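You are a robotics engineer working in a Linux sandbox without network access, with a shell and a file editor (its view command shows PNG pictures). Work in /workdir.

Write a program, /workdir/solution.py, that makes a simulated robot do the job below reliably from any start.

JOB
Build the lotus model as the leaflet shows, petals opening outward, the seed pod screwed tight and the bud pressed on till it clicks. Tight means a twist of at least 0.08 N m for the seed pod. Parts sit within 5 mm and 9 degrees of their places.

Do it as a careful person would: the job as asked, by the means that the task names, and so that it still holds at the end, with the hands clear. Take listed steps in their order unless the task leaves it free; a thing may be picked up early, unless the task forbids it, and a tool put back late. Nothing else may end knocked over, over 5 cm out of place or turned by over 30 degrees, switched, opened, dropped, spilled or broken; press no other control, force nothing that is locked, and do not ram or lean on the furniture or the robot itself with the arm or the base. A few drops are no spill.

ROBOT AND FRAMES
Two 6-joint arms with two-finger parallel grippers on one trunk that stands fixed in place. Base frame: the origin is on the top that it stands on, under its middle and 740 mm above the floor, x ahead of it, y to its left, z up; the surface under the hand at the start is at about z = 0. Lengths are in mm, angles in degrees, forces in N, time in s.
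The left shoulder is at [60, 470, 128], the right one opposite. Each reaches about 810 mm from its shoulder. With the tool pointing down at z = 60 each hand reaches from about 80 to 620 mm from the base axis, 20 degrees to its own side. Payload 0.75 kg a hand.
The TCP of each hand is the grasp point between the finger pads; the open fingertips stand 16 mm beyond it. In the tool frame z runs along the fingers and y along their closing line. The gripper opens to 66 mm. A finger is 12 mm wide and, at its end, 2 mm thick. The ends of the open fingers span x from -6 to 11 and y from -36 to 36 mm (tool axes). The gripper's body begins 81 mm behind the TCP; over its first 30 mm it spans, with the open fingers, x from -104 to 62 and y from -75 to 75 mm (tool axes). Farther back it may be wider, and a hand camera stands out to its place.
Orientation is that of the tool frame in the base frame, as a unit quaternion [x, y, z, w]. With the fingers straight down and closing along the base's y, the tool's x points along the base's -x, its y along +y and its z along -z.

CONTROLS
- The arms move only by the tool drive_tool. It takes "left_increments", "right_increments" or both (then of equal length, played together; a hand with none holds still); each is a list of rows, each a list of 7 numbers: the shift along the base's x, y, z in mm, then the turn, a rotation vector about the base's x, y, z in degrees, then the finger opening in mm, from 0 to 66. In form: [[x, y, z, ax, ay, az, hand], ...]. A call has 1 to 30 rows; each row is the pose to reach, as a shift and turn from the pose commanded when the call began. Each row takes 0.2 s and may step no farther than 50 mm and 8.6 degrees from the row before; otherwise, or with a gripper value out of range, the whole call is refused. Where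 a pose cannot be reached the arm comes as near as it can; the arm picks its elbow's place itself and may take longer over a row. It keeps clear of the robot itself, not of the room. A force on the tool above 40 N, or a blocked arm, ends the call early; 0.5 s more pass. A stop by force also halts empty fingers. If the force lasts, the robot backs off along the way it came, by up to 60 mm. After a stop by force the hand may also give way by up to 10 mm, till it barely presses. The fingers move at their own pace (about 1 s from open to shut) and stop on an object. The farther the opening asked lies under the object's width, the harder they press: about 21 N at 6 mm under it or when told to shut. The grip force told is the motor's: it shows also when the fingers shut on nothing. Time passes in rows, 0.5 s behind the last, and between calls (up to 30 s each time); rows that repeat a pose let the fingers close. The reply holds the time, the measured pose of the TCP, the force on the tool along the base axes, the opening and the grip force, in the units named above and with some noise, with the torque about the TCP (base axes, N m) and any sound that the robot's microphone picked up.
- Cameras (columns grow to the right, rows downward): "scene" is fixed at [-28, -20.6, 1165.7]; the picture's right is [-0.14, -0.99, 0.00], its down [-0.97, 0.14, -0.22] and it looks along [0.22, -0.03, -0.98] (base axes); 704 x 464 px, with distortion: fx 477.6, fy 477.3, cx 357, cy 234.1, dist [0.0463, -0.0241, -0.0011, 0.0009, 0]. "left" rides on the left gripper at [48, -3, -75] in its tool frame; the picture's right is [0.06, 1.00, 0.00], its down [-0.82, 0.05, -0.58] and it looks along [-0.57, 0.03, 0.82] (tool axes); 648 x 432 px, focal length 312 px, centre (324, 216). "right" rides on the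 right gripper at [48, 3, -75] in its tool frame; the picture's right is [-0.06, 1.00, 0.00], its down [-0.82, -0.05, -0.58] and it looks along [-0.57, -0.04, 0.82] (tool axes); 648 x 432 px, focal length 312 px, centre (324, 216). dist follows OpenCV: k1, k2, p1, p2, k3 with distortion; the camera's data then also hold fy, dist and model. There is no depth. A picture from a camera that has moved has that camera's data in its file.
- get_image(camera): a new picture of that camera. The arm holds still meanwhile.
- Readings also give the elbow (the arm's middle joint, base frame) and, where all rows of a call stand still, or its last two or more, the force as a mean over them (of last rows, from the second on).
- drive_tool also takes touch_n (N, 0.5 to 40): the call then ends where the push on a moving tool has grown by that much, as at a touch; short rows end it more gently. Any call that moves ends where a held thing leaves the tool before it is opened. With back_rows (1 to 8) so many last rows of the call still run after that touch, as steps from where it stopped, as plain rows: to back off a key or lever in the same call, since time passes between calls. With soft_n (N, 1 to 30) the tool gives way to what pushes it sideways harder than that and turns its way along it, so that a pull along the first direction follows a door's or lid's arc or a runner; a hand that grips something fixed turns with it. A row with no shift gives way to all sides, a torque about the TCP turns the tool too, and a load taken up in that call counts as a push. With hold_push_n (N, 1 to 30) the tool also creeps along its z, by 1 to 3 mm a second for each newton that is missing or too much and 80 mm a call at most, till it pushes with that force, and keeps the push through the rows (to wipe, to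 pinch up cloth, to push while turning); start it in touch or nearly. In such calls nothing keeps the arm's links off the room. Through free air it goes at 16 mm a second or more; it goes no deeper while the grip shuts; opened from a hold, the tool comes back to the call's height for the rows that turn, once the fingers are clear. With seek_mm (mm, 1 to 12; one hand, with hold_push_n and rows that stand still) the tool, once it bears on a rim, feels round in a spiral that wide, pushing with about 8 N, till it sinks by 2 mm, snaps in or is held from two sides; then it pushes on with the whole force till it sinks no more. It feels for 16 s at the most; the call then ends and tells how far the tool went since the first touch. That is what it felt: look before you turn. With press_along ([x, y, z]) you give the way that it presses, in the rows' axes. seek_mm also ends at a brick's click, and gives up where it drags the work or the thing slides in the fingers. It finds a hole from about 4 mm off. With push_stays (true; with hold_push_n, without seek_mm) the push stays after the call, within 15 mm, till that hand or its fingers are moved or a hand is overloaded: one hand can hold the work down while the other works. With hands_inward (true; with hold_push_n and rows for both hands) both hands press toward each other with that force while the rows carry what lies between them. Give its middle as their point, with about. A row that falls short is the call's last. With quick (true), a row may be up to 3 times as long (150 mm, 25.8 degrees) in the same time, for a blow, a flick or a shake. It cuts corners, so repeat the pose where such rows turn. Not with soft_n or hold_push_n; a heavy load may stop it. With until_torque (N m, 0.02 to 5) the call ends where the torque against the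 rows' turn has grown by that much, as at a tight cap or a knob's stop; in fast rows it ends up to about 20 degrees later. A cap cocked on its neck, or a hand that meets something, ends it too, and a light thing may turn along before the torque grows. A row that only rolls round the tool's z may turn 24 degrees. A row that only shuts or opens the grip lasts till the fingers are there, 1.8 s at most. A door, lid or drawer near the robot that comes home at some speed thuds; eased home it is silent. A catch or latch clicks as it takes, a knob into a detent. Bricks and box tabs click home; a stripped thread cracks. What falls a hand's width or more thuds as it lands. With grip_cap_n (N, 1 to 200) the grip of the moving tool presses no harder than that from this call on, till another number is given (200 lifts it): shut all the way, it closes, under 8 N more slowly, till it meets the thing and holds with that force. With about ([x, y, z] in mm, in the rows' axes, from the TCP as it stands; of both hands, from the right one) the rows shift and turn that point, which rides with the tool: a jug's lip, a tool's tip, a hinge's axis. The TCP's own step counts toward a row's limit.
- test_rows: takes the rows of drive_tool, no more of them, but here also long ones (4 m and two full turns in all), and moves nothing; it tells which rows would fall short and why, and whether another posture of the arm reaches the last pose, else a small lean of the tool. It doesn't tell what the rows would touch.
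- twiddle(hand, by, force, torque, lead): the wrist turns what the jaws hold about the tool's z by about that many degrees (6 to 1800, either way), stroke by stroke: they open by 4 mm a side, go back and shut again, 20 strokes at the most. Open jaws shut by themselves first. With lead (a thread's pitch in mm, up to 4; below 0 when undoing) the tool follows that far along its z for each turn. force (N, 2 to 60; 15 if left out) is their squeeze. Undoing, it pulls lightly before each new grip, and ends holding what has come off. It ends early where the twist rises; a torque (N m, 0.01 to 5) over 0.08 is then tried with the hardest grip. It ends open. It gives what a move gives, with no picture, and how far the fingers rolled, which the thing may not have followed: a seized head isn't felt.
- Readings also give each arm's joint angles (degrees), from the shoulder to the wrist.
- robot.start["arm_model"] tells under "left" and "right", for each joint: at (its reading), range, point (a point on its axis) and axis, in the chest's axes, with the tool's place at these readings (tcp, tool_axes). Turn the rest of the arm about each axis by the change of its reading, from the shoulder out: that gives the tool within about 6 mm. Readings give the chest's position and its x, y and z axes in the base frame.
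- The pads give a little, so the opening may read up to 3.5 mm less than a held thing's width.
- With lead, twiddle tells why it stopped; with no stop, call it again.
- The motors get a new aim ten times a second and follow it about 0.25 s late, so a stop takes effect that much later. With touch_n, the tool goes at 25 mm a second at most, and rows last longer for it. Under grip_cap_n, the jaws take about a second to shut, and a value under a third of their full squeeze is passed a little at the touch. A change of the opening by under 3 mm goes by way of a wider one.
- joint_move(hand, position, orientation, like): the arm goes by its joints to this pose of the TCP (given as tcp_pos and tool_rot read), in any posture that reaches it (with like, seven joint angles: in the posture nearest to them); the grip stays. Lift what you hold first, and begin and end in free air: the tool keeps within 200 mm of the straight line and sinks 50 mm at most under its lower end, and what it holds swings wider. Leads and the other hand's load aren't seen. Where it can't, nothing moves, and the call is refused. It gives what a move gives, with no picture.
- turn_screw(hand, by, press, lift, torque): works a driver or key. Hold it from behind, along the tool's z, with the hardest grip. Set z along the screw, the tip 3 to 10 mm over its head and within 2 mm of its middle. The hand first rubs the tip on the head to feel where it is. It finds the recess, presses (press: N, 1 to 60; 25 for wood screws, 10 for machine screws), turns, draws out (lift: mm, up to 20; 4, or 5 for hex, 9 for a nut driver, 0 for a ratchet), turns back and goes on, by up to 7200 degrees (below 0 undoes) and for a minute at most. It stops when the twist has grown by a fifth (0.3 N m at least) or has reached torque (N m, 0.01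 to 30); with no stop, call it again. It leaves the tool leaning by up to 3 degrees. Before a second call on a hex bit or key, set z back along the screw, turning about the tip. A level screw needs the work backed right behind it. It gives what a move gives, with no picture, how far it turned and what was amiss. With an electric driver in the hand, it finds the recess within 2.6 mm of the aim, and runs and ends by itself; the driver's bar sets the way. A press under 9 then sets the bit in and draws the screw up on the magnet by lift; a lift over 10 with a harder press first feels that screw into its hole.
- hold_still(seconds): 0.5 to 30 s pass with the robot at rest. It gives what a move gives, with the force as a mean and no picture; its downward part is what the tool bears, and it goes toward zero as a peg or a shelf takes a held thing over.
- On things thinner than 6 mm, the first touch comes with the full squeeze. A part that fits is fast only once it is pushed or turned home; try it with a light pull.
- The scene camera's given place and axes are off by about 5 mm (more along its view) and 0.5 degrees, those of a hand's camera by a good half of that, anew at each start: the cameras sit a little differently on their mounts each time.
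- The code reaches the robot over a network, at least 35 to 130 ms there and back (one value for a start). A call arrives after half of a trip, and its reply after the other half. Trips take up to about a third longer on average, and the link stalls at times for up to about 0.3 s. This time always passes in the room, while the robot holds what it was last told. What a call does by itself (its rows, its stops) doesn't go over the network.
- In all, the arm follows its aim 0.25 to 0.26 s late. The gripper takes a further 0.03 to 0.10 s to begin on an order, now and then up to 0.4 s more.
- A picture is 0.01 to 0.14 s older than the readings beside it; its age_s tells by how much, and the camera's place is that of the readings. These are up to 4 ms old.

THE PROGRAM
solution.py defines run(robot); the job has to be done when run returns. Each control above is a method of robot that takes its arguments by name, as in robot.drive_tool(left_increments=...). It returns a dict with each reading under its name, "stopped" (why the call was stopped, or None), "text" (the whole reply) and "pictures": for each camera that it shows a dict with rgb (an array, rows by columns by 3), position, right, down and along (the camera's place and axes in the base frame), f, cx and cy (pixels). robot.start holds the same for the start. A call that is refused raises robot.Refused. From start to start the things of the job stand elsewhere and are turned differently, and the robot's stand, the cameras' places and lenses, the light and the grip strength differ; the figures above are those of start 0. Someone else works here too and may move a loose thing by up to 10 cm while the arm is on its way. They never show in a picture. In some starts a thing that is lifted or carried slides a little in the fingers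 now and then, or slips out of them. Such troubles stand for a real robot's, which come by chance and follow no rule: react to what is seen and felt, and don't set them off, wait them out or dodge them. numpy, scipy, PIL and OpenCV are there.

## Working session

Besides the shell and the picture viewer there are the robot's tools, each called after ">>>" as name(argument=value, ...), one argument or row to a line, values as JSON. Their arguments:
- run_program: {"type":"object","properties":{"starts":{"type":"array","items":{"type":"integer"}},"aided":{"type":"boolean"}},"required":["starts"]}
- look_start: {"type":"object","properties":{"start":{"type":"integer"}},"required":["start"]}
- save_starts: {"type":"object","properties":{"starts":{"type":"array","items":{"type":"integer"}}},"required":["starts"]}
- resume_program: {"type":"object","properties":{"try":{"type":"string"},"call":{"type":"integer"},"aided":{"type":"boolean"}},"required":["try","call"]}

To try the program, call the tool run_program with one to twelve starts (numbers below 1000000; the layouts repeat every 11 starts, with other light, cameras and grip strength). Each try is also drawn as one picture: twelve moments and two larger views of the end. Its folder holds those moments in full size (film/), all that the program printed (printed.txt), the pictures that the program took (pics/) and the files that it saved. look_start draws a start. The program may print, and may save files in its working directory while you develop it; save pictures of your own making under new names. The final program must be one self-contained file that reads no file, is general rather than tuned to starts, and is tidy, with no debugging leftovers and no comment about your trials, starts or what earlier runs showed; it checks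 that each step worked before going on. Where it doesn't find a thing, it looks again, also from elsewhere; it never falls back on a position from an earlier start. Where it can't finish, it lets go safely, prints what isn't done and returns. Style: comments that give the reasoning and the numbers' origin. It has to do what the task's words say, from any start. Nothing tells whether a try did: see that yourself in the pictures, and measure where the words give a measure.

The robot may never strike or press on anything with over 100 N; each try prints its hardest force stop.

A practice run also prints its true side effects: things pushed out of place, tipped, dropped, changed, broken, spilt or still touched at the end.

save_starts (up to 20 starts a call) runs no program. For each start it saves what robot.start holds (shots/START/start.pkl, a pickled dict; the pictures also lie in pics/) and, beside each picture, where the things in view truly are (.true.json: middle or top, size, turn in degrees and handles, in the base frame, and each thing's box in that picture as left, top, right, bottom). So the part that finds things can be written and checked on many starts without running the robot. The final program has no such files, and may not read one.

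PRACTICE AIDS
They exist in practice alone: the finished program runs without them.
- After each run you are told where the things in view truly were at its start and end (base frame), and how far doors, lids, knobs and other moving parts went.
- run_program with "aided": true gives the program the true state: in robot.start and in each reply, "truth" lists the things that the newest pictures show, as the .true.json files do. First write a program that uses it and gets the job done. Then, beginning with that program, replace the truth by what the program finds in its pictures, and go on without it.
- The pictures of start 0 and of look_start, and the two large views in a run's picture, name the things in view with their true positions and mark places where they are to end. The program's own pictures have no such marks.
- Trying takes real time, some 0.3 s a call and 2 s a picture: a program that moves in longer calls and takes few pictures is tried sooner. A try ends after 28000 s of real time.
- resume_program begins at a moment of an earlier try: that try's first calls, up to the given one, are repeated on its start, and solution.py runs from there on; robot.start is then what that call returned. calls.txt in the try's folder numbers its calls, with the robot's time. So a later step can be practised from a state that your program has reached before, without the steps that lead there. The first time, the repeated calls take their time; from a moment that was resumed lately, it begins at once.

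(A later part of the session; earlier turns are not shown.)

```bash
cd /workdir; cat src/80_hands.py
```

```text
# ---------------------------------------------------------------- handling the parts

class Lost(Failed):
    """A part is not where it should be, or may have been pushed away."""

    def __init__(self, thing, what=None):
        super().__init__(what or "the %s is not where it was" % NAMES[thing.kind])
        self.thing = thing


BORNE_OUT = 0.45                       # over half of a true contour shows as edges; stray edges bear out less than this
WIDE, NEAR = COARSE[1:] + (0.6,), COARSE[3:] + (0.6,)
# How far a pose may be off (x, y, z, turns).  In the hand a part slides along the pads and swivels between them.
LYING, IN_HAND, STEADY = [4, 4, 1.5, 3, 3, 4], [2, 1, 2, 4, 8, 4], [0.7, 0.5, 0.7, 2, 3, 2]
# First guesses at how it may have slipped, spaced by about as much as a fit draws in.
SLIPS = np.array([(0, 0, 0, 0, 0, 0), (0, 0, 0, 0, 7, 0), (0, 0, 0, 0, -7, 0), (0, 0, 6, 0, 0, 0),
                  (0, 0, 2, 0, 18, 0), (0, 0, 2, 0, -18, 0), (0, 0, 0, 0, 0, 16), (0, 0, 0, 0, 0, -16),
                  (0, 0, 2, 14, 0, 0), (0, 0, 2, -14, 0, 0), (0, 0, 4, 0, 35, 0), (0, 0, 4, 0, -35, 0),
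                  (0, 0, 4, 0, 55, 0), (0, 0, 4, 0, -55, 0)], float)
EMPTY = 1.2                            # fingers that shut further hold nothing: a petal keeps them 2.8 mm apart


class Hands:
    """Takes parts up, passes them on and lets them go, each time by sight."""

    def __init__(self, room):
        self.room, self.link = room, room.link

    def sight(self, thing, views, spread, slips=SLIPS[:1], least=BORNE_OUT):
        """Fits a part to a hand's picture and maybe the other hand's; tells whether they bear it out.

        Where it fits badly, further first guesses are tried.
        """
        if isinstance(thing.holder, Arm) and thing.holder.opening < EMPTY:
            raise Lost(thing)
        first, last, shift, fits = thing.pose, views[-1], views[-1].shift, []
        # A wide search can be drawn off by a neighbour's edges, so a narrow one is tried before any slip.
        for slip, rounds in [(slips[0], WIDE), (slips[0], NEAR)] + [(slip, WIDE) for slip in slips[1:]]:
            thing.pose, last.shift = turned_about(first, FINGERTIPS, slip), shift
            fit({thing: spread}, views, self.room.things, rounds, loose=views[1:])
            fits.append((thing.support - 0.03 * slip.any(), thing.pose, last.shift))
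            if thing.support > 0.72:
                break
        thing.support, thing.pose, last.shift = max(fits, key=lambda option: option[0])
        DEBUG('  sight', thing.kind, [round(each[0], 2) for each in fits], moved=moved(thing, first))
        DEBUG_VIEW('sight ' + thing.kind, views, [thing], self.room.things)
        if thing.support < least:
            thing.pose = first
        return thing.support >= least

    def approach(self, arm, thing, grasp, brushed):
        """Brings the open fingers round the part, after a look from close by."""
        room = self.room

        def way_in(length):
            path = room.way_out(arm, arm.joints_for(thing.place() @ grasp.tool), grasp.opening, length, brushed, -1.5)
            if path is None:
                raise Failed("no room to reach the %s" % NAMES[thing.kind])
            return path[-1]

        waiting = way_in(STAND_OFF)
        # Wide open, the fingers hide less of the part.
        arm.gap = 50 if room.clearance(arm, waiting, 50)[0] > 4 and grasp.opening < 50 else grasp.opening
        room.travel(arm, waiting, rest=2)
        views = [self.link.look(arm)]
        # The two arms' ideas of a place differ by up to 3 mm.  A pose that is known already needs less support.
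        if thing.holder and thing.support < CONVINCING:
            seen = self.sight(thing, views, [2.5] * 3 + [6] * 3, SLIPS)
        else:
            seen = self.sight(thing, views, [2.5] * 3 + [2] * 3 if thing.holder else LYING, least=0.35)
        if not seen:
            raise Lost(thing)
        goal, near = thing.place() @ grasp.tool, arm.tool_at(way_in(26))
        arm.gap = grasp.opening
        arm.slide(near, speed=0.4, rest=2)
        arm.settle(near, FINGERTIPS, (2, 3, 2), 2)
        arm.slide(goal, speed=0.2, free=False)
        blocked = norm(twist_between(goal, arm.tool)[:3]) > 6          # then trimming would only press harder
        off = arm.settle(goal, FINGERTIPS, (1.5, 1.0, 2), 0 if blocked else 4)
        DEBUG('  at grasp', off, twist_between(goal, arm.tool))
        if off > 1.5 and not blocked and grasp.width and abs(goal[2, 1]) > 0.15:
            # A hand that is rolled over stands on its lower finger, and gets deeper as that comes in.
            arm.grip(grasp.width + 5)
            off = arm.settle(goal, FINGERTIPS, (1.5, 1.0, 2), 2)
            DEBUG('  at grasp, narrowed', off, twist_between(goal, arm.tool))
        if off > (2.5 if room.mishaps_at(thing) < 2 else 5):           # a grip that misses at least shifts the part
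            raise Failed("the fingers did not get round the %s" % NAMES[thing.kind])

    def close_on(self, arm, thing, grasp):
        """Shuts the fingers; they draw the part to their middle and square it up."""
        arm.relax(0)
        DEBUG('  gripped', grasp.name, opening=arm.opening, width=grasp.width)
        if not max(EMPTY, grasp.width - 6) < arm.opening < grasp.width + 4:
            arm.grip(grasp.opening)
            raise Failed("the fingers did not close on the %s" % NAMES[thing.kind])
        thing.pass_to(arm)
        point, closing = apply(thing.pose, grasp.point), thing.pose[:3, :3] @ grasp.closing
        thing.pose, thing.grasp = turned_about(thing.pose, point, np.r_[-point * Y, np.cross(closing, Y) / RAD]), grasp

    def pick(self, arm, thing, grasp, brushed):
        """Takes a part up and looks how it has come to sit in the hand."""
        self.room.park(self.room.partner(arm))
        self.room.mishaps.append(thing.place() @ grasp.tool)        # struck out again once it has worked
        try:
            self.approach(arm, thing, grasp, brushed)
            self.close_on(arm, thing, grasp)
        except Failed as trouble:
            raise Lost(thing, str(trouble)) from trouble
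        arm.slide(shifted(arm.tool, Z * LIFT), rest=2)
        self.sight(thing, [self.link.look(arm)], IN_HAND, SLIPS)
        self.room.mishaps.pop()

    def push(self, arm, thing, touch, shift):
        """Pushes a petal over the table with the side of the shut fingers."""
        self.room.park(self.room.partner(arm))
        self.approach(arm, thing, touch, [])
        arm.slide(shifted(thing.place() @ touch.tool, shift), speed=0.12, free=False)
        thing.pose = shifted(thing.pose, shift + 5 * unit(shift))
        self.draw_back(arm)

    def hand_over(self, giver, thing, grasp, joints):
        """The giver offers the part at these joint angles, and opens only once the other hand has shut on it."""
        room, taker, hold = self.room, self.room.partner(giver), thing.grasp
        if room.clearance(giver, joints, giver.opening, room.load(giver), other=taker)[0] < 20:
            room.park(taker)
        room.travel(giver, joints, rest=2)
        giver.relax()
        self.sight(thing, [self.link.look(giver)], IN_HAND, SLIPS)
        if not hands_clear(thing.pose @ grasp.tool, hold.opening, grasp.opening, 2):
            raise Failed("the %s has shifted in the hand" % NAMES[thing.kind])
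        CHECKPOINT('offer', self)
        self.approach(taker, thing, grasp, [])
        self.close_on(taker, thing, grasp)
        giver.grip(hold.opening)
        giver.slide(giver.tool @ pose(Z * -STAND_OFF), rest=2)
        self.sight(thing, [self.link.look(taker), self.link.look(giver)], IN_HAND, SLIPS)

    def draw_back(self, arm):
        """Takes an open hand straight out from between the parts."""
        for margin in (0.5, -1.5, -np.inf):
            path = self.room.way_out(arm, arm.joints, arm.opening, STAND_OFF, margin=margin)
            if path:
                return arm.follow(path, 0.25, rest=2)
        raise Failed("the %s hand can't draw back" % arm.name)

    def set_down(self, arm, thing):
        """Puts a part on a free piece of the table, as low and as upright as it can be held."""
        room, shape = self.room, thing.shape
        spots = np.array([(x, y * arm.side, 0.0) for x in range(140, 460, 35) for y in range(0, 560, 35)])
        others = np.vstack([apply(each.place(), each.shape.skin(12)[0]) for each in room.things if each is not thing])
        free = np.minimum(cKDTree(others[:, :2]).query(spots[:, :2])[0], 75)
        spots = spots[np.argsort(np.linalg.norm(spots - (280, 260 * arm.side, 0), axis=1) / 12 - free)[:6]]
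        tools, costs = [], []
        for spot, yaw, pitch in itertools.product(spots, range(0, 360, 45), range(-30, 76, 15)):
            held = hand_pose(spot * 0, yaw, pitch) @ thing.pose
            middle, lowest = apply(held, shape.centre), apply(held, shape.corners)[..., 2].min()
            tools.append(hand_pose(spot - middle * [1, 1, 0] + Z * (room.table + 2.5 - lowest), yaw, pitch))
            costs.append((middle[2] - lowest) / 10 if thing.kind in BLADES else angle_between(held[:3, 2], Z) / 4)
        above = np.array([shifted(tool, Z * LIFT) for tool in tools])
        costs += room.postures(arm, tools, thing.grasp.opening)
        costs += room.postures(arm, above, arm.opening, room.load(arm), margin=8)
        if not np.isfinite(costs).any():
            raise Failed("no place was found to set the %s down" % NAMES[thing.kind])
        room.park(room.partner(arm))
        room.travel(arm, arm.joints_for(above[np.argmin(costs)]))
        arm.slide(tools[np.argmin(costs)], speed=0.15, free=False)
        arm.relax(thing.grasp.opening - 3)
        thing.pass_to(None)
        self.draw_back(arm)


# ---------------------------------------------------------------- putting a part in

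# A mouth catches a part from about 1 mm off, while sight errs by 0.4 mm and a move by 0.7 mm.  So the first
# pecks aim at its middle, and later ones go round it in case sight is further off.
PECKS = ([0 * X] * 3 + [1.1 * flat(90 + 144 * k) for k in range(5)]
         + [0 * X] + [2 * flat(90 + 154 * k) for k in range(7)])
PLAY = [0.3, 0.3, 0.4, 1.2, 1.2, 1.5]  # how a stem or stalk moves in its hole
SEATED = [1, 1, 2.5, 4, 4, 4]          # how far a part may be off its seat once it is let go
TIGHT = 0.12                           # N m: the 0.08 asked for, and a margin for the motors' rough sense of torque
POD_REACH = 522                        # with the fingers straight down over the stem an arm gives out at about 550 mm


def sits_right(thing, shift, angle):
    """Whether a part is that near its seat; a round one may be turned about its axis."""
    off = inverse(thing.seat) @ thing.pose
    turn = norm(turn_of(off[:3, :3])) if thing.kind in BLADES else angle_between(off[:3, 2], Z)
    DEBUG('  sits', thing.kind, thing.support, thing.seen, off[:3, 3], turn_of(off[:3, :3]))
    return norm(off[:3, 3]) < shift and turn < angle


class Fitting:
    """One attempt to put a held part into its seat, while the other hand's camera watches from the side."""

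    def __init__(self, hands, arm, thing, seat):
        self.hands, self.room, self.link = hands, hands.room, hands.link
        self.arm, self.thing, self.seat, self.joint = arm, thing, seat, JOINTS[thing.kind]
        self.base, self.carrier = self.room.the("base"), self.room.the(self.joint.carrier)
        self.riders = [other for other in self.room.things if other.holder is self.carrier and other.kind == "pod"]
        self.watcher, self.shift = None, np.zeros(3)
        self.drag = self.way_nearer() if thing.kind == "stem" else 0 * X

    def tool_for(self, foot):
        """The tool's pose that puts the part upright with its foot at this point of the seat's frame."""
        return self.carrier.place() @ self.seat @ pose(foot) @ inverse(self.thing.pose)

    def foot(self):
        """Where the part's foot is, in the seat's frame."""
        return (inverse(self.carrier.place() @ self.seat) @ self.thing.place())[:3, 3]

    def way_nearer(self):
        """How to shift the base, by 40 mm at most, so that an arm can screw the pod on from straight above."""
        hole = (self.base.pose @ self.seat)[:3, 3]
        rim = apply(self.base.pose, lathe([(100, 6), (100, 20)], 96, squash=0.76).reshape(-1, 3))
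        shifts = np.array([0 * X] + [mm * flat(angle) for mm in (10, 20, 30, 40) for angle in range(90, 271, 15)])
        free = self.room.gaps(rim + shifts[:, None], np.zeros(len(rim)), self.room.model())
        far = cdist((hole + shifts)[:, :2], [arm.shoulder[:2] for arm in self.room.arms]).min(1)
        costs = np.maximum(far - POD_REACH, 0) + 0.3 * np.linalg.norm(shifts, axis=1)
        costs += shifts.any(1) * (5 + 25 * ramp(free, 6, 2))
        return shifts[costs.argmin()]

    def take_places(self):
        """The working hand goes above the seat, and the other to where it sees the part come down."""
        arm, room, thing, other = self.arm, self.room, self.thing, self.room.partner(self.arm)
        room.park(other)
        room.travel(arm, arm.joints_for(self.tool_for(self.joint.way[0])))
        at_mouth, seated = (arm.joints_for(self.tool_for(Z * height)) for height in (self.joint.mouth, 0))
        last = arm.joints_for(shifted(arm.tool_at(seated), self.drag))
        leaving = room.way_out(arm, last, 44, STAND_OFF, margin=-np.inf) or []
        busy = [at_mouth, arm.joints, seated, last] + leaving[-1:]
        if thing.kind == "pod":
            busy += [np.r_[joints[:5], roll] for joints in (seated, busy[-1]) for roll in range(-165, 166, 30)]
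        where, points = arm.tool_at(at_mouth) @ thing.pose, thing.shape.skin(4)[0]
        low = points[points[:, 2] < 16]
        points = np.vstack([low[::max(1, len(low) // 20)], thing.shape.probes[thing.shape.probes[:, 2] < 60]])
        face = where[:3, :3] @ BLADES[thing.kind].cut(0.4, [0])[1] if thing.kind in BLADES else None
        post = room.lookout(other, apply(where, points), busy, face)
        DEBUG('lookout', post, drag=self.drag)
        if post is not None:
            self.watcher, other.gap = other, 66
            room.travel(other, post)
        self.link.drive({each: [each.joints - each.sag(each.joints)] * 3 for each in room.arms}, free=False)

    def look(self):
        views = [self.link.look(arm) for arm in (self.arm, self.watcher) if arm]
        for view in views[1:]:
            view.shift = self.shift
        return views

    def watch(self, views, spread, shifted_by=0.7, rounds=NEAR, riders=()):
        """Fits part and model to the same pictures, so that the arms' and the cameras' errors drop out."""
        model = {self.carrier: PLAY, self.base: np.multiply([1, 1, 0.6, 0.1, 0.1, 0.6], shifted_by)}
        spreads = {self.thing: spread, **model} if spread else model
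        DEBUG_FIRSTS(spreads)
        fit(spreads, views, self.room.things, rounds, riders or self.riders, views[1:])
        self.shift = views[-1].shift
        DEBUG('  watch', *['%.2f' % thing.support for thing in spreads], foot=self.foot(), held=moved(list(spreads)[0], _LAST['firsts'][0]), base=moved(self.base, _LAST['firsts'][-1])[[0, 1, 2, 5]], shift=self.shift.round(1))
        DEBUG_VIEW('watch ' + self.thing.kind, views, list(spreads), self.room.things)

    def locate(self):
        """The part may have slid on the way here, and the model may have been moved."""
        views, model = self.look(), self.room.model()
        firsts = self.base.pose, self.carrier.pose
        fit({self.base: [12, 12, 1, 0.1, 0.1, 4]}, views, self.room.things, (18, 13, 9), model)
        self.watch(views, None, 4, COARSE, model)
        DEBUG('  model', joint_support(model), moved=norm(self.base.pose[:3, 3] - firsts[0][:3, 3]))
        # Much of the model lies in shade, so little support will do where it stood; a new place needs more.
        if joint_support(model) < (0.28 if norm(self.base.pose[:3, 3] - firsts[0][:3, 3]) < 5 else 0.5):
            self.base.pose, self.carrier.pose = firsts
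            raise Lost(self.base)
        if not self.hands.sight(self.thing, views, IN_HAND, SLIPS):
            raise Lost(self.thing)
        self.watch(views, STEADY)

    def follow(self):
        """Like locate, for a part that has only been touched."""
        views = self.look()
        self.hands.sight(self.thing, views, IN_HAND, SLIPS[:3])
        self.watch(views, STEADY)
        if self.thing.support < BORNE_OUT - 0.1:
            raise Lost(self.thing)

    def move(self, *feet, **options):
        return self.arm.slide(*[self.tool_for(foot) for foot in feet], speed=0.08, **options)

    def is_in(self, depth):
        """Whether the foot is that far down in the seat, and not beside it."""
        foot = self.foot()
        return foot[2] < self.joint.mouth - depth and norm(foot[:2]) < 3.5

    def enter(self):
        """Pecks at the mouth, lightly and without sliding on it, till the part goes in."""
        mouth, poise = self.joint.mouth, self.joint.way[-1]
        for aim in PECKS:
            # A peck that misses swivels the part in the fingers, which takes a long part's foot well aside.
            for _ in range(3):
                self.move(aim + poise, rest=1)
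                self.follow()
                if norm((self.foot() - aim - poise)[:2]) < 3:
                    break
            self.move(aim + Z * (mouth + 2), aim + Z * (mouth - 4.5), free=False)
            DEBUG_PECK(self, aim)
            if self.foot()[2] < mouth - self.joint.bite / 2:
                self.follow()
                home = {"pod": lambda: True, "bud": self.click_home}.get(self.thing.kind, self.push_home)
                if self.is_in(self.joint.bite) and home() or self.caught():
                    return
            self.withdraw(2)
        raise Failed("the %s would not go in" % NAMES[self.thing.kind])

    def withdraw(self, height):
        """Straight up, till the foot is that high above the mouth."""
        rise = self.joint.mouth + height - self.foot()[2]
        if rise > 3:
            self.arm.slide(shifted(self.arm.tool, Z * rise), speed=0.1, free=False)

    def push_home(self):
        """The parts slide in freely, so a few newtons will do.  Sight may misjudge the depth by 3 mm or so."""
        self.move(Z * -1.5, free=False)
        for slack in (1.6, 1.6, 3.5):
            self.follow()
            if self.is_in(self.joint.mouth - slack):
                return True
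            self.arm.lean_on(self.tool_for(Z * max(-1, self.foot()[2] - 4)))
        return False

    def clicked(self):
        return self.thing.kind == "bud" and any(sound in self.link.heard for sound in ("click", "snap"))

    def caught(self):
        """The microphone may miss a click, so a bud that is over half way down its peg may be fast as well."""
        return self.clicked() or self.thing.kind == "bud" and self.is_in(self.joint.mouth / 2)

    def click_home(self):
        """Presses harder by 1 to 4 N at a time till it clicks; 25 N is over twice what the snap takes."""
        reply = self.move(Z * -1, free=False)
        for _ in range(16):
            DEBUG('  pressing', self.foot(), reply[self.arm.name + "_contact_force"], self.link.heard)
            if self.clicked() or reply[self.arm.name + "_contact_force"][2] > 25:
                break
            reply = self.arm.lean_on(self.tool_for(Z * (self.foot()[2] - 3)))
        return self.caught()

    def watch_pod(self, height):
        """The pod stays on the stud, however the hand has risen or sunk round it."""
        self.thing.holder, self.thing.pose = self.carrier, self.seat @ pose(Z * height)
        self.watch(self.look(), [0.4, 0.4, 1.2, 1, 1, 0.1], 1.5)
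        return float(np.clip(self.foot()[2], 0, self.joint.mouth))

    def regrip(self, height, roll):
        """Opens, rolls the wrist back and takes hold again, lightly and right on the pod's axis; tells its height."""
        arm, thing = self.arm, self.thing
        arm.relax(44, grip_cap_n=200)
        arm.follow([np.r_[arm.joints[:5], roll]], rest=1)
        height = self.watch_pod(height)
        upright = self.carrier.place() @ self.seat @ pose(Z * height)
        goals = (upright @ turned(Z, yaw) @ thing.grasp.tool for yaw in range(360))
        goal = max(goals, key=lambda tool: tool[:3, 0] @ arm.tool[:3, 0])
        with contextlib.suppress(Failed):       # near its full stretch the arm gets only so close
            if norm(twist_between(arm.tool, goal)[:3]) > 10:
                arm.slide(goal, speed=0.1)
            arm.settle(goal, FINGERTIPS, (0.9, 1.5, 1.5), 4)
        arm.relax(0, grip_cap_n=8)
        if abs(arm.opening - thing.grasp.width) > 5:
            raise Lost(thing)
        return height

    def screw_home(self):
        """Turns the pod down in strokes of the wrist, some eight of 300 degrees, and then tightens it."""
        arm, height, stops = self.arm, self.foot()[2], 0
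        for _ in range(16):
            aims = [np.r_[arm.aim[:5], each[5]] for each in arm.paced([np.r_[arm.joints[:5], 150]])]
            stopped = self.link.drive({arm: aims}, free=False, may_stop=True, until_torque=0.06)["stopped"]
            DEBUG('  stroke', _, arm.joints[5], height, arm.opening, arm.tool[2, 3])
            height, stops = max(0, height - 0.7), (stops + 1) * bool(stopped)       # the thread's pitch is 1 mm
            if stopped and (self.watch_pod(height) < 1.5 or stops > 2):
                break
            height = self.regrip(height, -150)
        else:
            raise Failed("it does not come down on its thread")
        CHECKPOINT('snug', self)
        self.tighten()

    def tighten(self):
        """A twiddle that ends for another reason may leave the hand risen, sunk or rolled to its limit."""
        for _ in range(6):
            reply = self.link.call("twiddle", hand=self.arm.name, by=60, force=15, torque=TIGHT, lead=1.0)
            DEBUG('  twiddle', reply['stopped'])
            self.arm.forget_aim()
            self.arm.grip(44, grip_cap_n=200)
            if "rose to the torque" in str(reply["stopped"]):
                return
            self.regrip(0, -90)
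        raise Failed("the twist does not rise")

    def run(self):
        """Tells whether the pictures show the part in its seat afterwards."""
        arm, thing = self.arm, self.thing
        self.take_places()
        CHECKPOINT('hover', self)
        self.locate()
        self.link.heard = ""
        # A pod or bud that has caught is never lifted again: it would draw its carrier out of the base.
        # And a part that can't be lifted out is let go where it is, as carrying it off would drag the model.
        try:
            self.enter()
        except SETBACKS:
            DEBUG('  fitting failed', trace=True)
            if not self.caught():
                with contextlib.suppress(Failed):
                    self.withdraw(4)
                    self.move(self.joint.way[0])
                if not self.is_in(0):
                    raise
        if thing.kind == "bud" and not self.clicked():
            thing.flaw = "the bud is pressed on but was not heard to click"
        if thing.kind == "pod":
            try:
                self.screw_home()
            except SETBACKS as trouble:
                DEBUG('  screwing failed', trouble, trace=True)
                thing.flaw = "the seed pod is not tight, as %s" % trouble
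        if self.drag.any():
            start = arm.tool
            arm.slide(shifted(start, self.drag), speed=0.08, free=False)
            self.base.pose = shifted(self.base.pose, (arm.tool - start)[:3, 3] * [1, 1, 0])
        arm.relax(thing.grasp.opening - 3, grip_cap_n=200)
        thing.holder, thing.pose, thing.seat = self.carrier, self.seat, self.seat
        self.hands.draw_back(arm)
        self.watch(self.look(), SEATED, 4 if self.drag.any() or thing.kind == "pod" else 1.5, WIDE)
        return sits_right(thing, 3.5, 7.5) and thing.support > BORNE_OUT       # the job allows 5 mm and 9 degrees
```

```bash
cd /workdir; cat src/90_job.py; cat src/55_finding.py
```

```text
# ---------------------------------------------------------------- the job

ORDER = ["leaf", "stem", "ring", "pod"] + ["large"] * 6 + ["small"] * 6 + ["stalk", "bud"]       # as on the leaflet
TALL = FIXTURES + ["leaf", "stem", "stalk"]            # these are sought first, as they hide the others
TABLE = np.array([(0, -680, 0), (660, 680, 150)])      # the corners of the box that is searched


def less(kinds, things):
    """The list of kinds with one entry struck out for each of the things."""
    return list((collections.Counter(kinds) - collections.Counter(thing.kind for thing in things)).elements())


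class Builder:
    def __init__(self, robot):
        self.link = Link(robot)
        self.room = Room(self.link)
        self.hands = Hands(self.room)
        self.doubted = []               # mounted parts that are to be looked at from all sides

    def mounted(self):
        return [thing for thing in self.room.things if thing.seat is not None]

    def undone(self):
        return less(ORDER, self.mounted())

    def missing(self):
        """The kinds of the things whose place is not known."""
        return less(FIXTURES + ORDER, self.room.things)

    def find(self, views, low, high):
        """Adds to the room those of the missing things that the pictures show within a box."""
        things = self.room.things
        for tray in [thing for thing in things if "tray" in thing.kind]:        # a finger may have pushed it
            first = tray.pose
            fit({tray: [10, 10, 0.3, 0.05, 0.05, 3]}, best_views(views, tray, things, 5), things, (20, 14) + COARSE)
            DEBUG('  tray', tray.kind, tray.support, tray.seen, moved(tray, first))
            if tray.support < BORNE_OUT or tray.seen < 150:
                tray.pose = first
        for tall in (True, False):
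            wanted = [kind for kind in self.missing() if (kind in TALL) == tall]
            if wanted:
                corner = [*TABLE[1, :2], low[2] + (150 if tall else 80)]
                things += search(wanted, views, things, np.maximum(low, TABLE[0]), np.minimum(high, corner))
        DEBUG('found; missing', self.missing())

    def get_bearings(self, aside):
        """Surveys the table, calibrates the arms on the pictures and finds the leaflet; returns the pictures."""
        views = survey(self.link, aside)
        points = calibrate(self.room.arms, views)
        for arm in self.room.arms:
            arm.white = table_colour([view for view in views if view.arm is arm])
        self.room.things.append(find_leaflet(points, views))
        return views

    def take_stock(self):
        """Finds everything on the table; what does not work at once is tried from other places."""
        room = self.room
        try:
            views = self.get_bearings(0 * X)
        except SETBACKS:
            DEBUG('TROUBLE survey', trace=True)
            views = self.get_bearings(Z * 12 - X * 12)
        self.find(views, *TABLE)
        if self.missing():
            self.look_everywhere()
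        if not all(room.the(kind) for kind in FIXTURES):
            raise Failed("the base and the two trays were not all found")
        # The table stands in a corner of the room, and the trays keep their places on it.
        left, right = (room.the(kind).pose[:3, 3] for kind in FIXTURES[:2])
        room.table = (left[2] + right[2]) / 2
        room.right_wall, room.back_wall = right[1] - 405, (left[0] + right[0]) / 2 + 400
        DEBUG('stock', *['%s %s %.2f' % (t.kind, t.middle.round().astype(int).tolist(), t.support) for t in room.things[3:]])

    def tour(self, arm, stops):
        """Pictures from those of the joint angles that the arm can get to."""
        room, other, views = self.room, self.room.partner(arm), []
        room.park(other)
        if not room.held_by(arm):
            arm.gap = 66
        for joints in stops:
            if within_range(joints) and room.clearance(arm, joints, 66, room.load(arm), other=other)[0] > 14:
                room.travel(arm, joints, rest=2)
                views.append(self.link.look(arm))
        return views

    def photograph(self, spot, distance, count):
        """Pictures of a spot from several sides, by the free hand that gets round it best."""
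        room = self.room
        tours = [(arm, room.viewpoints(arm, spot, distance, count)) for arm in room.arms if not room.held_by(arm)]
        return self.tour(*max(tours, key=lambda option: len(option[1]) - norm(option[0].shoulder - spot) / 300))

    def search_model(self, views=None):
        """Looks for the missing parts round the model, and then on its base, its leaf and its flower."""
        base, stem, things = self.room.the("base"), self.room.the("stem"), self.room.things
        for floor, reach in [(0, 220)] + [(ledge, 140) for ledge in LEDGES.values()]:
            if base and self.missing():
                spot, views = base.middle * [1, 1, 0], views or self.photograph(base.middle + Z * 40, 280, 7)
                self.find(views, spot + [-reach, -reach, floor], spot + [reach, reach, 240])
        # Among the petals only its outline shows a fallen one.  It is apt to slide down till its tab meets the hub.
        for kind in set(self.missing()) & set(BLADES) if any(thing.kind in BLADES for thing in self.mounted()) else ():
            places = [stem.place() @ slot_frame(20, yaw) @ turned(Y, 30) for yaw in range(0, 360, 15)]
            petal = contest([Thing(kind, where) for where in places], views, things)
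            DEBUG('  in the flower', petal.kind, petal.support, petal.middle)
            if petal.support > 0.6:
                things.append(petal)

    def find_anew(self, thing):
        """Looks round where a part was: one that is moved or falls stays within some 100 mm."""
        self.room.things.remove(thing)
        spot = np.clip(thing.middle * [1, 1, 0], (100, -560, 0), (520, 560, 0))
        self.find(self.photograph(spot, 290, 5), spot - [170, 170, 0], spot + 170)
        self.search_model()

    def look_everywhere(self):
        """Goes over the whole table again, from somewhat other places; a part that fitted badly may be another one."""
        room, views = self.room, []
        for arm in room.arms:
            changes = room.chance.normal(size=(len(SURVEY), 6)) * [20, 20, 0, 4, 4, 15]
            tools = [nudged(mirrored(arm, *place), change) for place, change in zip(SURVEY, changes)]
            views += self.tour(arm, arm.joints_for(np.array(tools)))
        room.things[:] = [thing for thing in room.things
                          if thing.holder or thing.kind not in (*BLADES, "bud") or thing.support > CONVINCING]
        self.find(views, *TABLE)
        self.search_model()

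    def inspect(self, things):
        """Looks at the model from all sides; any of the things that doesn't sit right is loose or missing again."""
        room, base = self.room, self.room.the("base")
        views, model = self.photograph(base.middle + Z * 60, 300, 5), room.model()

        def stands(spread, rounds):
            spreads = {base: spread, **{thing: PLAY for thing in model if thing.holder is base}}
            fit(spreads, views, room.things, rounds, model)
            DEBUG('inspect base', base.support, joint_support(model))
            return max(base.support, joint_support(model)) > 0.4

        if not stands([5, 5, 2, 0.3, 0.3, 3], COARSE + (0.6,)):
            spot, others = base.middle * [1, 1, 0], [thing for thing in room.things if thing not in model]
            for found in search(["base"], views, others, spot - [220, 220, 0], spot + [220, 220, 53]):
                # Once parts stand in its holes, its two ends are told apart by how it lay before.
                base.pose = found.pose @ turned(Z, 180 * (len(model) > 1 and found.pose[:3, 0] @ base.pose[:3, 0] < 0))
            if not stands([3, 3, 1, 0.3, 0.3, 2], WIDE):
                raise Failed("the base was not found again")
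        for thing in sorted(things, key=lambda each: ORDER.index(each.kind)):
            riders = [other for other in model if other.holder is thing]
            thing.pose = thing.seat
            fit({thing: SEATED}, views, room.things, WIDE, riders)
            DEBUG_VIEW('inspect %s %d' % (thing.kind, things.index(thing)), best_views(views, thing, room.things, 2), [thing], room.things)
            if thing.support < 0.27 and thing.seen > 40 and not riders:
                room.things.remove(thing)
            elif not sits_right(thing, 5, 9.5) and thing.support > 0.55:
                if riders or thing.kind in ("pod", "bud"):
                    thing.flaw = "the %s sits askew or too high" % NAMES[thing.kind]
                else:
                    thing.pass_to(None)
        self.doubted = []
        self.search_model(views)

    def loose(self, kind):
        return [thing for thing in self.room.things if thing.kind == kind and thing.seat is None]

    def take_up(self, planner, things):
        """Picks one of these parts.  A petal that can't be got at, or has thrice slipped away, is pushed elsewhere."""
        room, kind = self.room, planner.kind
        hopeful = [thing for thing in things if room.mishaps_at(thing) < 3]
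        step = planner.first_step(hopeful if kind in BLADES else things)
        if step is None and kind in BLADES:
            room.mishaps.clear()
            way = planner.way_to_push([thing for thing in things if thing.middle[2] < 40])       # not one in the flower
            if way:
                try:
                    self.hands.push(*way)
                except Failed as trouble:
                    raise Lost(way[1], str(trouble)) from trouble
                self.find_anew(way[1])
            step = planner.first_step(self.loose(kind))
        if step is None:
            raise Failed("no way was found to take up the %s" % NAMES[kind])
        self.hands.pick(*step)
        return step[1]

    def mount(self, kind):
        """Takes a part of this kind up, passes it on till a hand holds it fit for a free seat, and puts it in."""
        room = self.room
        if not self.loose(kind):
            self.look_everywhere()
        loose = self.loose(kind)
        if not loose:
            raise Failed("the %s was not found" % NAMES[kind])
        planner = Planner(room, kind)
        thing = next((thing for thing in loose if thing.holder), None) or self.take_up(planner, loose)
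        for _ in range(6):
            arm = thing.holder
            cost, seat = planner.best_seat(arm, thing.pose, thing.grasp)
            onward, grasp, joints = np.inf, None, None
            if cost > HANDOVER + 3:
                onward, grasp, joints = planner.relay(arm, thing.pose, thing.grasp)
            DEBUG('next', arm.name, fit=cost, relay=onward, grasp=grasp and grasp.name, at=grasp and arm.tool_at(joints)[:3, 3].round())
            if onward < cost:
                self.hands.hand_over(arm, thing, grasp, joints)
            elif seat is not None:
                if not Fitting(self.hands, arm, thing, seat).run():
                    self.doubted.append(thing)
                return
        raise Failed("the %s can't be fitted as it is held" % NAMES[kind])

    def free_hands(self, unwanted):
        """Gets the hands clear and sets the unwanted parts down; returns those that have left the fingers."""
        room, astray = self.room, []
        for arm in sorted(room.arms, key=lambda each: room.held_by(each) is not None):
            thing = room.held_by(arm)
            arm.relax(0 if thing else max(arm.gap, arm.opening + 10), grip_cap_n=200)
            if thing and arm.opening < EMPTY:
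                thing.pass_to(None)
                astray.append(thing)
            elif thing in unwanted:
                self.hands.set_down(arm, thing)
                astray.append(thing)
            elif not thing and room.clearance(arm, arm.joints, arm.opening, other=room.partner(arm))[0] < 15:
                self.hands.draw_back(arm)
        return astray

    def recover(self, lost, start_afresh):
        """After a setback, looks again for what has gone astray."""
        astray = self.free_hands([thing for thing in self.room.things if start_afresh or thing is lost])
        if lost and (lost.kind == "base" or lost.seat is not None):
            self.inspect([thing for thing in self.mounted() if thing is lost])
        elif lost and lost not in astray:
            astray.append(lost)
        for thing in astray:
            self.find_anew(thing)

    def build(self):
        """Mounts part after part, and at the end looks the whole model over."""
        in_a_row, checks = 0, 2
        for _ in range(5 * len(ORDER)):
            CHECKPOINT('before_%s' % (self.undone() + ['end'])[0], self)
            try:
                if self.doubted:
                    self.inspect(self.doubted)
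                elif self.undone():
                    self.mount(self.undone()[0])
                    in_a_row = 0
                elif checks:
                    checks -= 1
                    self.inspect(self.mounted())
                    checks *= bool(self.undone())
                else:
                    return
            except SETBACKS as trouble:
                DEBUG('TROUBLE', trouble, trace=True)
                in_a_row += 1
                if in_a_row > 14:
                    raise
                # Every third time the part is set down and taken anew.  The next attempt shows what is still amiss.
                with contextlib.suppress(*SETBACKS):
                    self.recover(trouble.thing if isinstance(trouble, Lost) else None, in_a_row % 3 == 0)

    def stand_back(self):
        """Sets down whatever is still held and takes both hands away from the model."""
        for arm in self.room.arms * 2:                  # one may have to wait for the other
            if any(self.room.held_by(each) for each in self.room.arms):
                with contextlib.suppress(*SETBACKS):
                    self.free_hands(self.room.things)
            with contextlib.suppress(*SETBACKS):
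                self.room.park(arm)


def run(robot):
    builder = Builder(robot)
    try:
        builder.take_stock()
        builder.build()
    except SETBACKS as trouble:
        print("Stopped: %s." % trouble)
    finally:
        builder.stand_back()
    undone = collections.Counter(builder.undone())
    faults = ["not mounted: %s (%d)" % (NAMES[kind], count) for kind, count in undone.items()]
    faults += [thing.flaw for thing in builder.mounted() if thing.flaw]
    print("Not done: %s." % "; ".join(faults) if faults else "The lotus is built.")


# ---------------------------------------------------------------- finding things

CELL = 4.0                              # mm; a stalk is two cells thick
VOTERS = ("petal", "green", "yellow", "blue", "wood")
# Tilts about its own y in which a part comes to rest: standing, lying or upside down.
RESTS = {"base": (0,), "leaf": (0, 48, 159), "stem": (0, 72, 146), "stalk": (0, 90), "ring": (0, 30, 60, 180),
         "pod": (0, 73, 180), "bud": (0, 65, 90), "large": (42, 22, 60, 0, -140), "small": (67, 48, 86, 0, -115),
         "left tray": (0,), "right tray": (0,)}
FIXTURES = ["left tray", "right tray", "base"]     # these stand level on the table; a part may lie on them
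LEDGES = {"base": BASE_TOP, "leaf": 52, "stem": 88}        # the heights in the model on which a fallen part may lie
YAWS = {"base": range(0, 360, 10), "left tray": (0,), "right tray": (0,)}
CONVINCING = 0.63                       # a like part, such as the other size of petal, shares up to 0.6 of a contour


class Votes:
    """For each cell of a box, the share of the pictures that show each colour in its direction."""

    def __init__(self, views, low, high, known):
        self.low = np.array(low, float)
        size = np.ceil((high - self.low) / CELL).astype(int) + 1
        sums = np.zeros((size[2], size[1], size[0], len(VOTERS) + 1), np.float32)
        for view in views:
            *shares, dark = colours(view, cv2.pyrDown(view.rgb), VOTERS + ("dark",))
            clear = (1 - dark) * self.uncovered(view, [thing for thing in known if not self.beneath(thing)])
            layers = np.dstack([share * clear for share in shares] + [clear]).astype(np.float32)
            lens = np.array([[view.f / 2, 0, view.centre[0] / 2], [0, view.f / 2, view.centre[1] / 2], [0, 0, 1]])
            lens = lens @ view.camera[:3, :3].T
            for k in range(size[2]):
                flat_map = lens @ np.c_[X * CELL, Y * CELL, self.low + Z * k * CELL - view.eye]
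                by_x, by_y, first = flat_map[2]
                ahead = np.add.outer(by_y * np.arange(size[1]), by_x * np.arange(size[0])) + first
                near = ((ahead > 40) * (250 / np.maximum(ahead, 200)) ** 2).astype(np.float32)      # near counts more
                sums[k] += near[..., None] * cv2.warpPerspective(layers, flat_map, (size[0], size[1]),
                                                                 flags=cv2.INTER_LINEAR | cv2.WARP_INVERSE_MAP)
        self.shares = (sums[..., :-1] / (sums[..., -1:] + 0.3)).transpose(3, 2, 1, 0)

    def beneath(self, thing):
        """Whether a part in this box may lie on the thing, which is then mere background."""
        return "tray" in thing.kind or self.low[2] >= LEDGES.get(thing.kind, np.inf)

    @staticmethod
    def uncovered(view, known):
        """Where the picture, at half its size, shows neither the fingers nor a part already found."""
        mask = np.ones(((view.rgb.shape[0] + 1) // 2, (view.rgb.shape[1] + 1) // 2), np.uint8)
        for shape, where in blockers(view, known):
            corners = apply(where, shape.corners)
            corners = corners[((corners - view.eye) @ view.camera[:3, 2]).min(1) > 5]
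            for quad in np.clip(view.project(corners) / 2, -9999, 9999).round().astype(np.int32):
                cv2.fillConvexPoly(mask, quad, 0)
        return cv2.erode(mask, np.ones((3, 3), np.uint8))

    def of(self, kind):
        return np.minimum(sum(self.shares[VOTERS.index(name)] for name in PAINT[kind]), 1)

    def cells(self, points):
        return tuple(np.clip(np.rint((points[..., k] - self.low[k]) / CELL).astype(int), 0, count - 1)
                     for k, count in enumerate(self.shares.shape[1:]))

    def erase(self, thing):
        """Takes back the votes that a part accounts for: its own cells and the blur above and below them."""
        mask = np.zeros(self.shares.shape[1:], bool)
        mask[self.cells(apply(thing.pose, thing.shape.skin(3)[0]))] = True
        mask = ndimage.maximum_filter(mask, (3, 3, 11))
        for name in PAINT[thing.kind]:
            self.shares[VOTERS.index(name)][mask] = 0


@functools.lru_cache(None)
def stencils(kind, tilt):
    """For a part resting at this tilt, at each yaw: its pose, points on it and points round it, about its middle."""
    shape, rot = SHAPES[kind], spin(Y * tilt)
    points, normals = shape.skin(max(3.0, shape.radius / 12))
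    on = (points - shape.centre) @ rot.T
    lift = -on[:, 2].min() * Z
    if kind in BLADES:
        points, normals, on = (each[points[:, 2] > CREAM] for each in (points, normals, on))
    ways = unit(np.array([flat(angle) for angle in range(0, 360, 12)]) / np.ptp(on, axis=0))      # evenly, if long too
    around = on[(on @ ways.T).argmax(0)] + 9 * ways
    on = on[(normals @ rot[2] > -0.2) & (~shape.hides(rot[2] * 900, points + 2 * rot[2]) | (kind == "stalk"))]
    on = on[np.linspace(0, len(on) - 1, 60).astype(int)]
    yaws = YAWS.get(kind, (0,) if tilt in (0, 180) and kind not in BLADES else range(0, 360, 15))
    turns = [spin(Z * yaw) for yaw in yaws]
    return (np.array([pose(lift - turn @ rot @ shape.centre, turn @ rot) for turn in turns]),
            np.array([on @ turn.T + lift for turn in turns]), np.array([around @ turn.T + lift for turn in turns]))


def guesses(votes, kind, spot):
    """For each way to rest, the poses near a spot in which the part best fills its colour's votes, with scores."""
    share, floor, wide, chosen = votes.of(kind), votes.low[2], min(SHAPES[kind].radius / 2.5, 28), []
    for tilt in RESTS[kind]:
        frames, on, around = stencils(kind, tilt)
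        places = np.tile(np.r_[spot[:2], floor + 4], (len(frames), 1))
        for step in (wide, wide, wide / 2.2, wide / 5):
            tried = places[:, None] + [(x * step, y * step, z) for x in (-1, 0, 1) for y in (-1, 0, 1) for z in (-4, 4)]
            tried[..., 2] = np.clip(tried[..., 2], floor, 0 if kind in FIXTURES else floor + 26)
            values = (share[votes.cells(tried[:, :, None] + on[:, None])].mean(2)
                      - 0.7 * share[votes.cells(tried[:, :, None] + around[:, None])].mean(2))
            places, scores = tried[np.arange(len(frames)), values.argmax(1)], values.max(1)
        opposite = np.where(frames[:, :2, 1] @ frames[scores.argmax(), :2, 1] < -0.5, scores, -1)
        for k in {scores.argmax(), opposite.argmax() if opposite.max() > 0 else scores.argmax()}:
            chosen.append((scores[k] + 0.04 * (tilt == RESTS[kind][0]), kind, shifted(frames[k], places[k])))
    return sorted(chosen, key=lambda guess: -guess[0])[:6]


def credit(thing):
    """How far to believe a fitted pose: its support, less for sinking into the table or floating above the rails."""
    lowest = apply(thing.pose, thing.shape.corners)[..., 2].min()
    return thing.support - 0.03 * max(0, -3 - lowest) - 0.1 * (lowest > 28)


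def contest(options, views, known):
    """Fits rival poses round by round, each time dropping the worse ones; returns the winner."""
    widest, spread = ((20, 14), [15, 15, 3, 1, 1, 15]) if options[0].kind in FIXTURES else ((), [10, 10, 6, 12, 12, 20])
    for rounds, count, kept in ((widest + COARSE[:2], 3, 7), (COARSE[2:4], 4, 3), (FINE, 7, 1)):
        shown = best_views(views, options[0], known, count)
        for thing in options:
            fit({thing: spread}, shown, known, rounds)
        options = sorted(options, key=lambda thing: -credit(thing))[:kept]
        DEBUG_FIND('    options', *['%s %.2f' % (thing.kind, credit(thing)) for thing in options])
        options = [thing for thing in options if credit(thing) >= credit(options[0]) - 0.2]
    return options[0]


def identify(votes, kinds, spot, views, known):
    """The parts that the pictures bear out at a spot: a convincing one, or else the best pose of each kind."""
    options = sorted((guess for kind in kinds for guess in guesses(votes, kind, spot)), key=lambda guess: -guess[0])
    options, rivals = [guess for guess in options if guess[0] > max(0.2, 0.6 * options[0][0])], []
    while options and not any(credit(thing) > CONVINCING for thing in rivals):
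        winner = contest([Thing(kind, where) for _, kind, where in options], views, known)
        rivals.append(settle_doubts(winner, views, known))
        options = [guess for guess in options if guess[1] != rivals[-1].kind]
    return rivals


def settle_doubts(thing, views, known):
    """Tries the poses that only details tell from this one: the base's ends, the stem's slots, a flat part's faces."""
    changes = {"base": [turned(Z, 180)], "stem": [turned(Z, 20), turned(Z, 40)],
               "stalk": [pose(Z * -8), pose(Z * 8)], "leaf": [pose(Z * 100) @ turned(X, 180)]}.get(thing.kind, [])
    if thing.kind == "bud":             # its round body tells little of its tilt: it may well stand upright
        changes = [inverse(thing.pose) @ pose(thing.middle - Z * height) for height in (30, 35)]
    if "tray" in thing.kind and thing.support < 0.55:
        changes = [pose(flat(angle) * 24) for angle in range(0, 360, 60)]
    if thing.kind in BLADES:
        spine = BLADES[thing.kind].spine
        along, middle = unit(spine[-1] - spine[10]), spine[50] * 0.4 + (spine[0] + spine[-1]) * 0.3
        changes = [pose(middle) @ turned(along, 180) @ pose(-middle)]
        if thing.support < 0.75:
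            changes += [pose(along * 10), pose(along * -10),
                        pose(middle) @ turned(np.cross(along, Y), 180) @ pose(-middle)]
    rivals = [Thing(thing.kind, thing.pose @ change) for change in changes]
    return contest([thing] + rivals, views, known) if rivals else thing


def search(wanted, views, known, low, high):
    """Looks within a box for the wanted kinds (a list, with repeats); returns the things found."""
    votes, wanted, found = Votes(views, low, high, known), list(wanted), []

    def accept(candidates, shares, least):
        for thing, cell in sorted(candidates, key=lambda candidate: -credit(candidate[0])):
            twice = any(other.kind == thing.kind and norm(other.middle - thing.middle) < 15 for other in known + found)
            if thing.kind in wanted and credit(thing) > least and shares[cell] > 0.1 and not twice:
                found.append(thing)
                wanted.remove(thing.kind)
                votes.erase(thing)
                shares[cell] = 0

    for colour in ("wood", "blue", "green", "yellow", "petal"):
        shares, kinds = votes.shares[VOTERS.index(colour)], {kind for kind in wanted if PAINT[kind][0] == colour}
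        if not kinds:
            continue
        blur = min(SHAPES[kind].radius if kind != "stalk" else 10 for kind in kinds) / 3.5 / CELL
        strength = ndimage.gaussian_filter(shares[..., :8 if colour != "green" else None], (blur, blur, 1.5))
        heat = strength.max(2)
        peaks = np.argwhere((heat == ndimage.maximum_filter(heat, 2 * round(2 * blur) + 3)) & (heat > 0.25))
        candidates = []                 # the doubtful ones wait, as their kind may fit better at another spot
        for peak in sorted(map(tuple, peaks), key=lambda each: -heat[each])[:len(wanted) + 8]:
            cell = (*peak, strength[peak].argmax())
            if kinds & set(wanted) and shares[cell] > 0.1:
                DEBUG_FIND('  spot', colour, votes.low + np.multiply(cell, CELL), heat[peak])
                spot = votes.low + np.multiply(cell, CELL)
                rivals = identify(votes, sorted(kinds & set(wanted)), spot, views, known + found)
                candidates += [(thing, cell) for thing in rivals]
                accept(candidates, shares, CONVINCING)
        accept(candidates, shares, 0.42)
    return found


def find_leaflet(points, views):
    """Most of the raised features lie on the leaflet's print, which leans back by 30 degrees."""
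    points = points[points[:, 2] > 35]
    best = np.zeros(0, bool)
    for yaw in np.arange(-30, 30, 0.5):
        depth = points @ flat(yaw) - points[:, 2] * math.tan(30 * RAD)
        on = abs(depth - np.median(depth)) < 3
        if on.sum() > best.sum():
            best, turn, foot = on, yaw, np.median(depth)
    if best.sum() < 40:
        raise Failed("the leaflet was not found")
    side = np.percentile(points[best] @ flat(turn + 90), [1, 99]).mean()
    leaflet = Thing("leaflet", turned(Z, turn) @ pose((foot, side, 0)))
    fit({leaflet: [1, 15, 1, 0.2, 0.2, 0.5]}, best_views(views, leaflet, [], 8), [], (16, 12) + COARSE[:4])
    return leaflet
```

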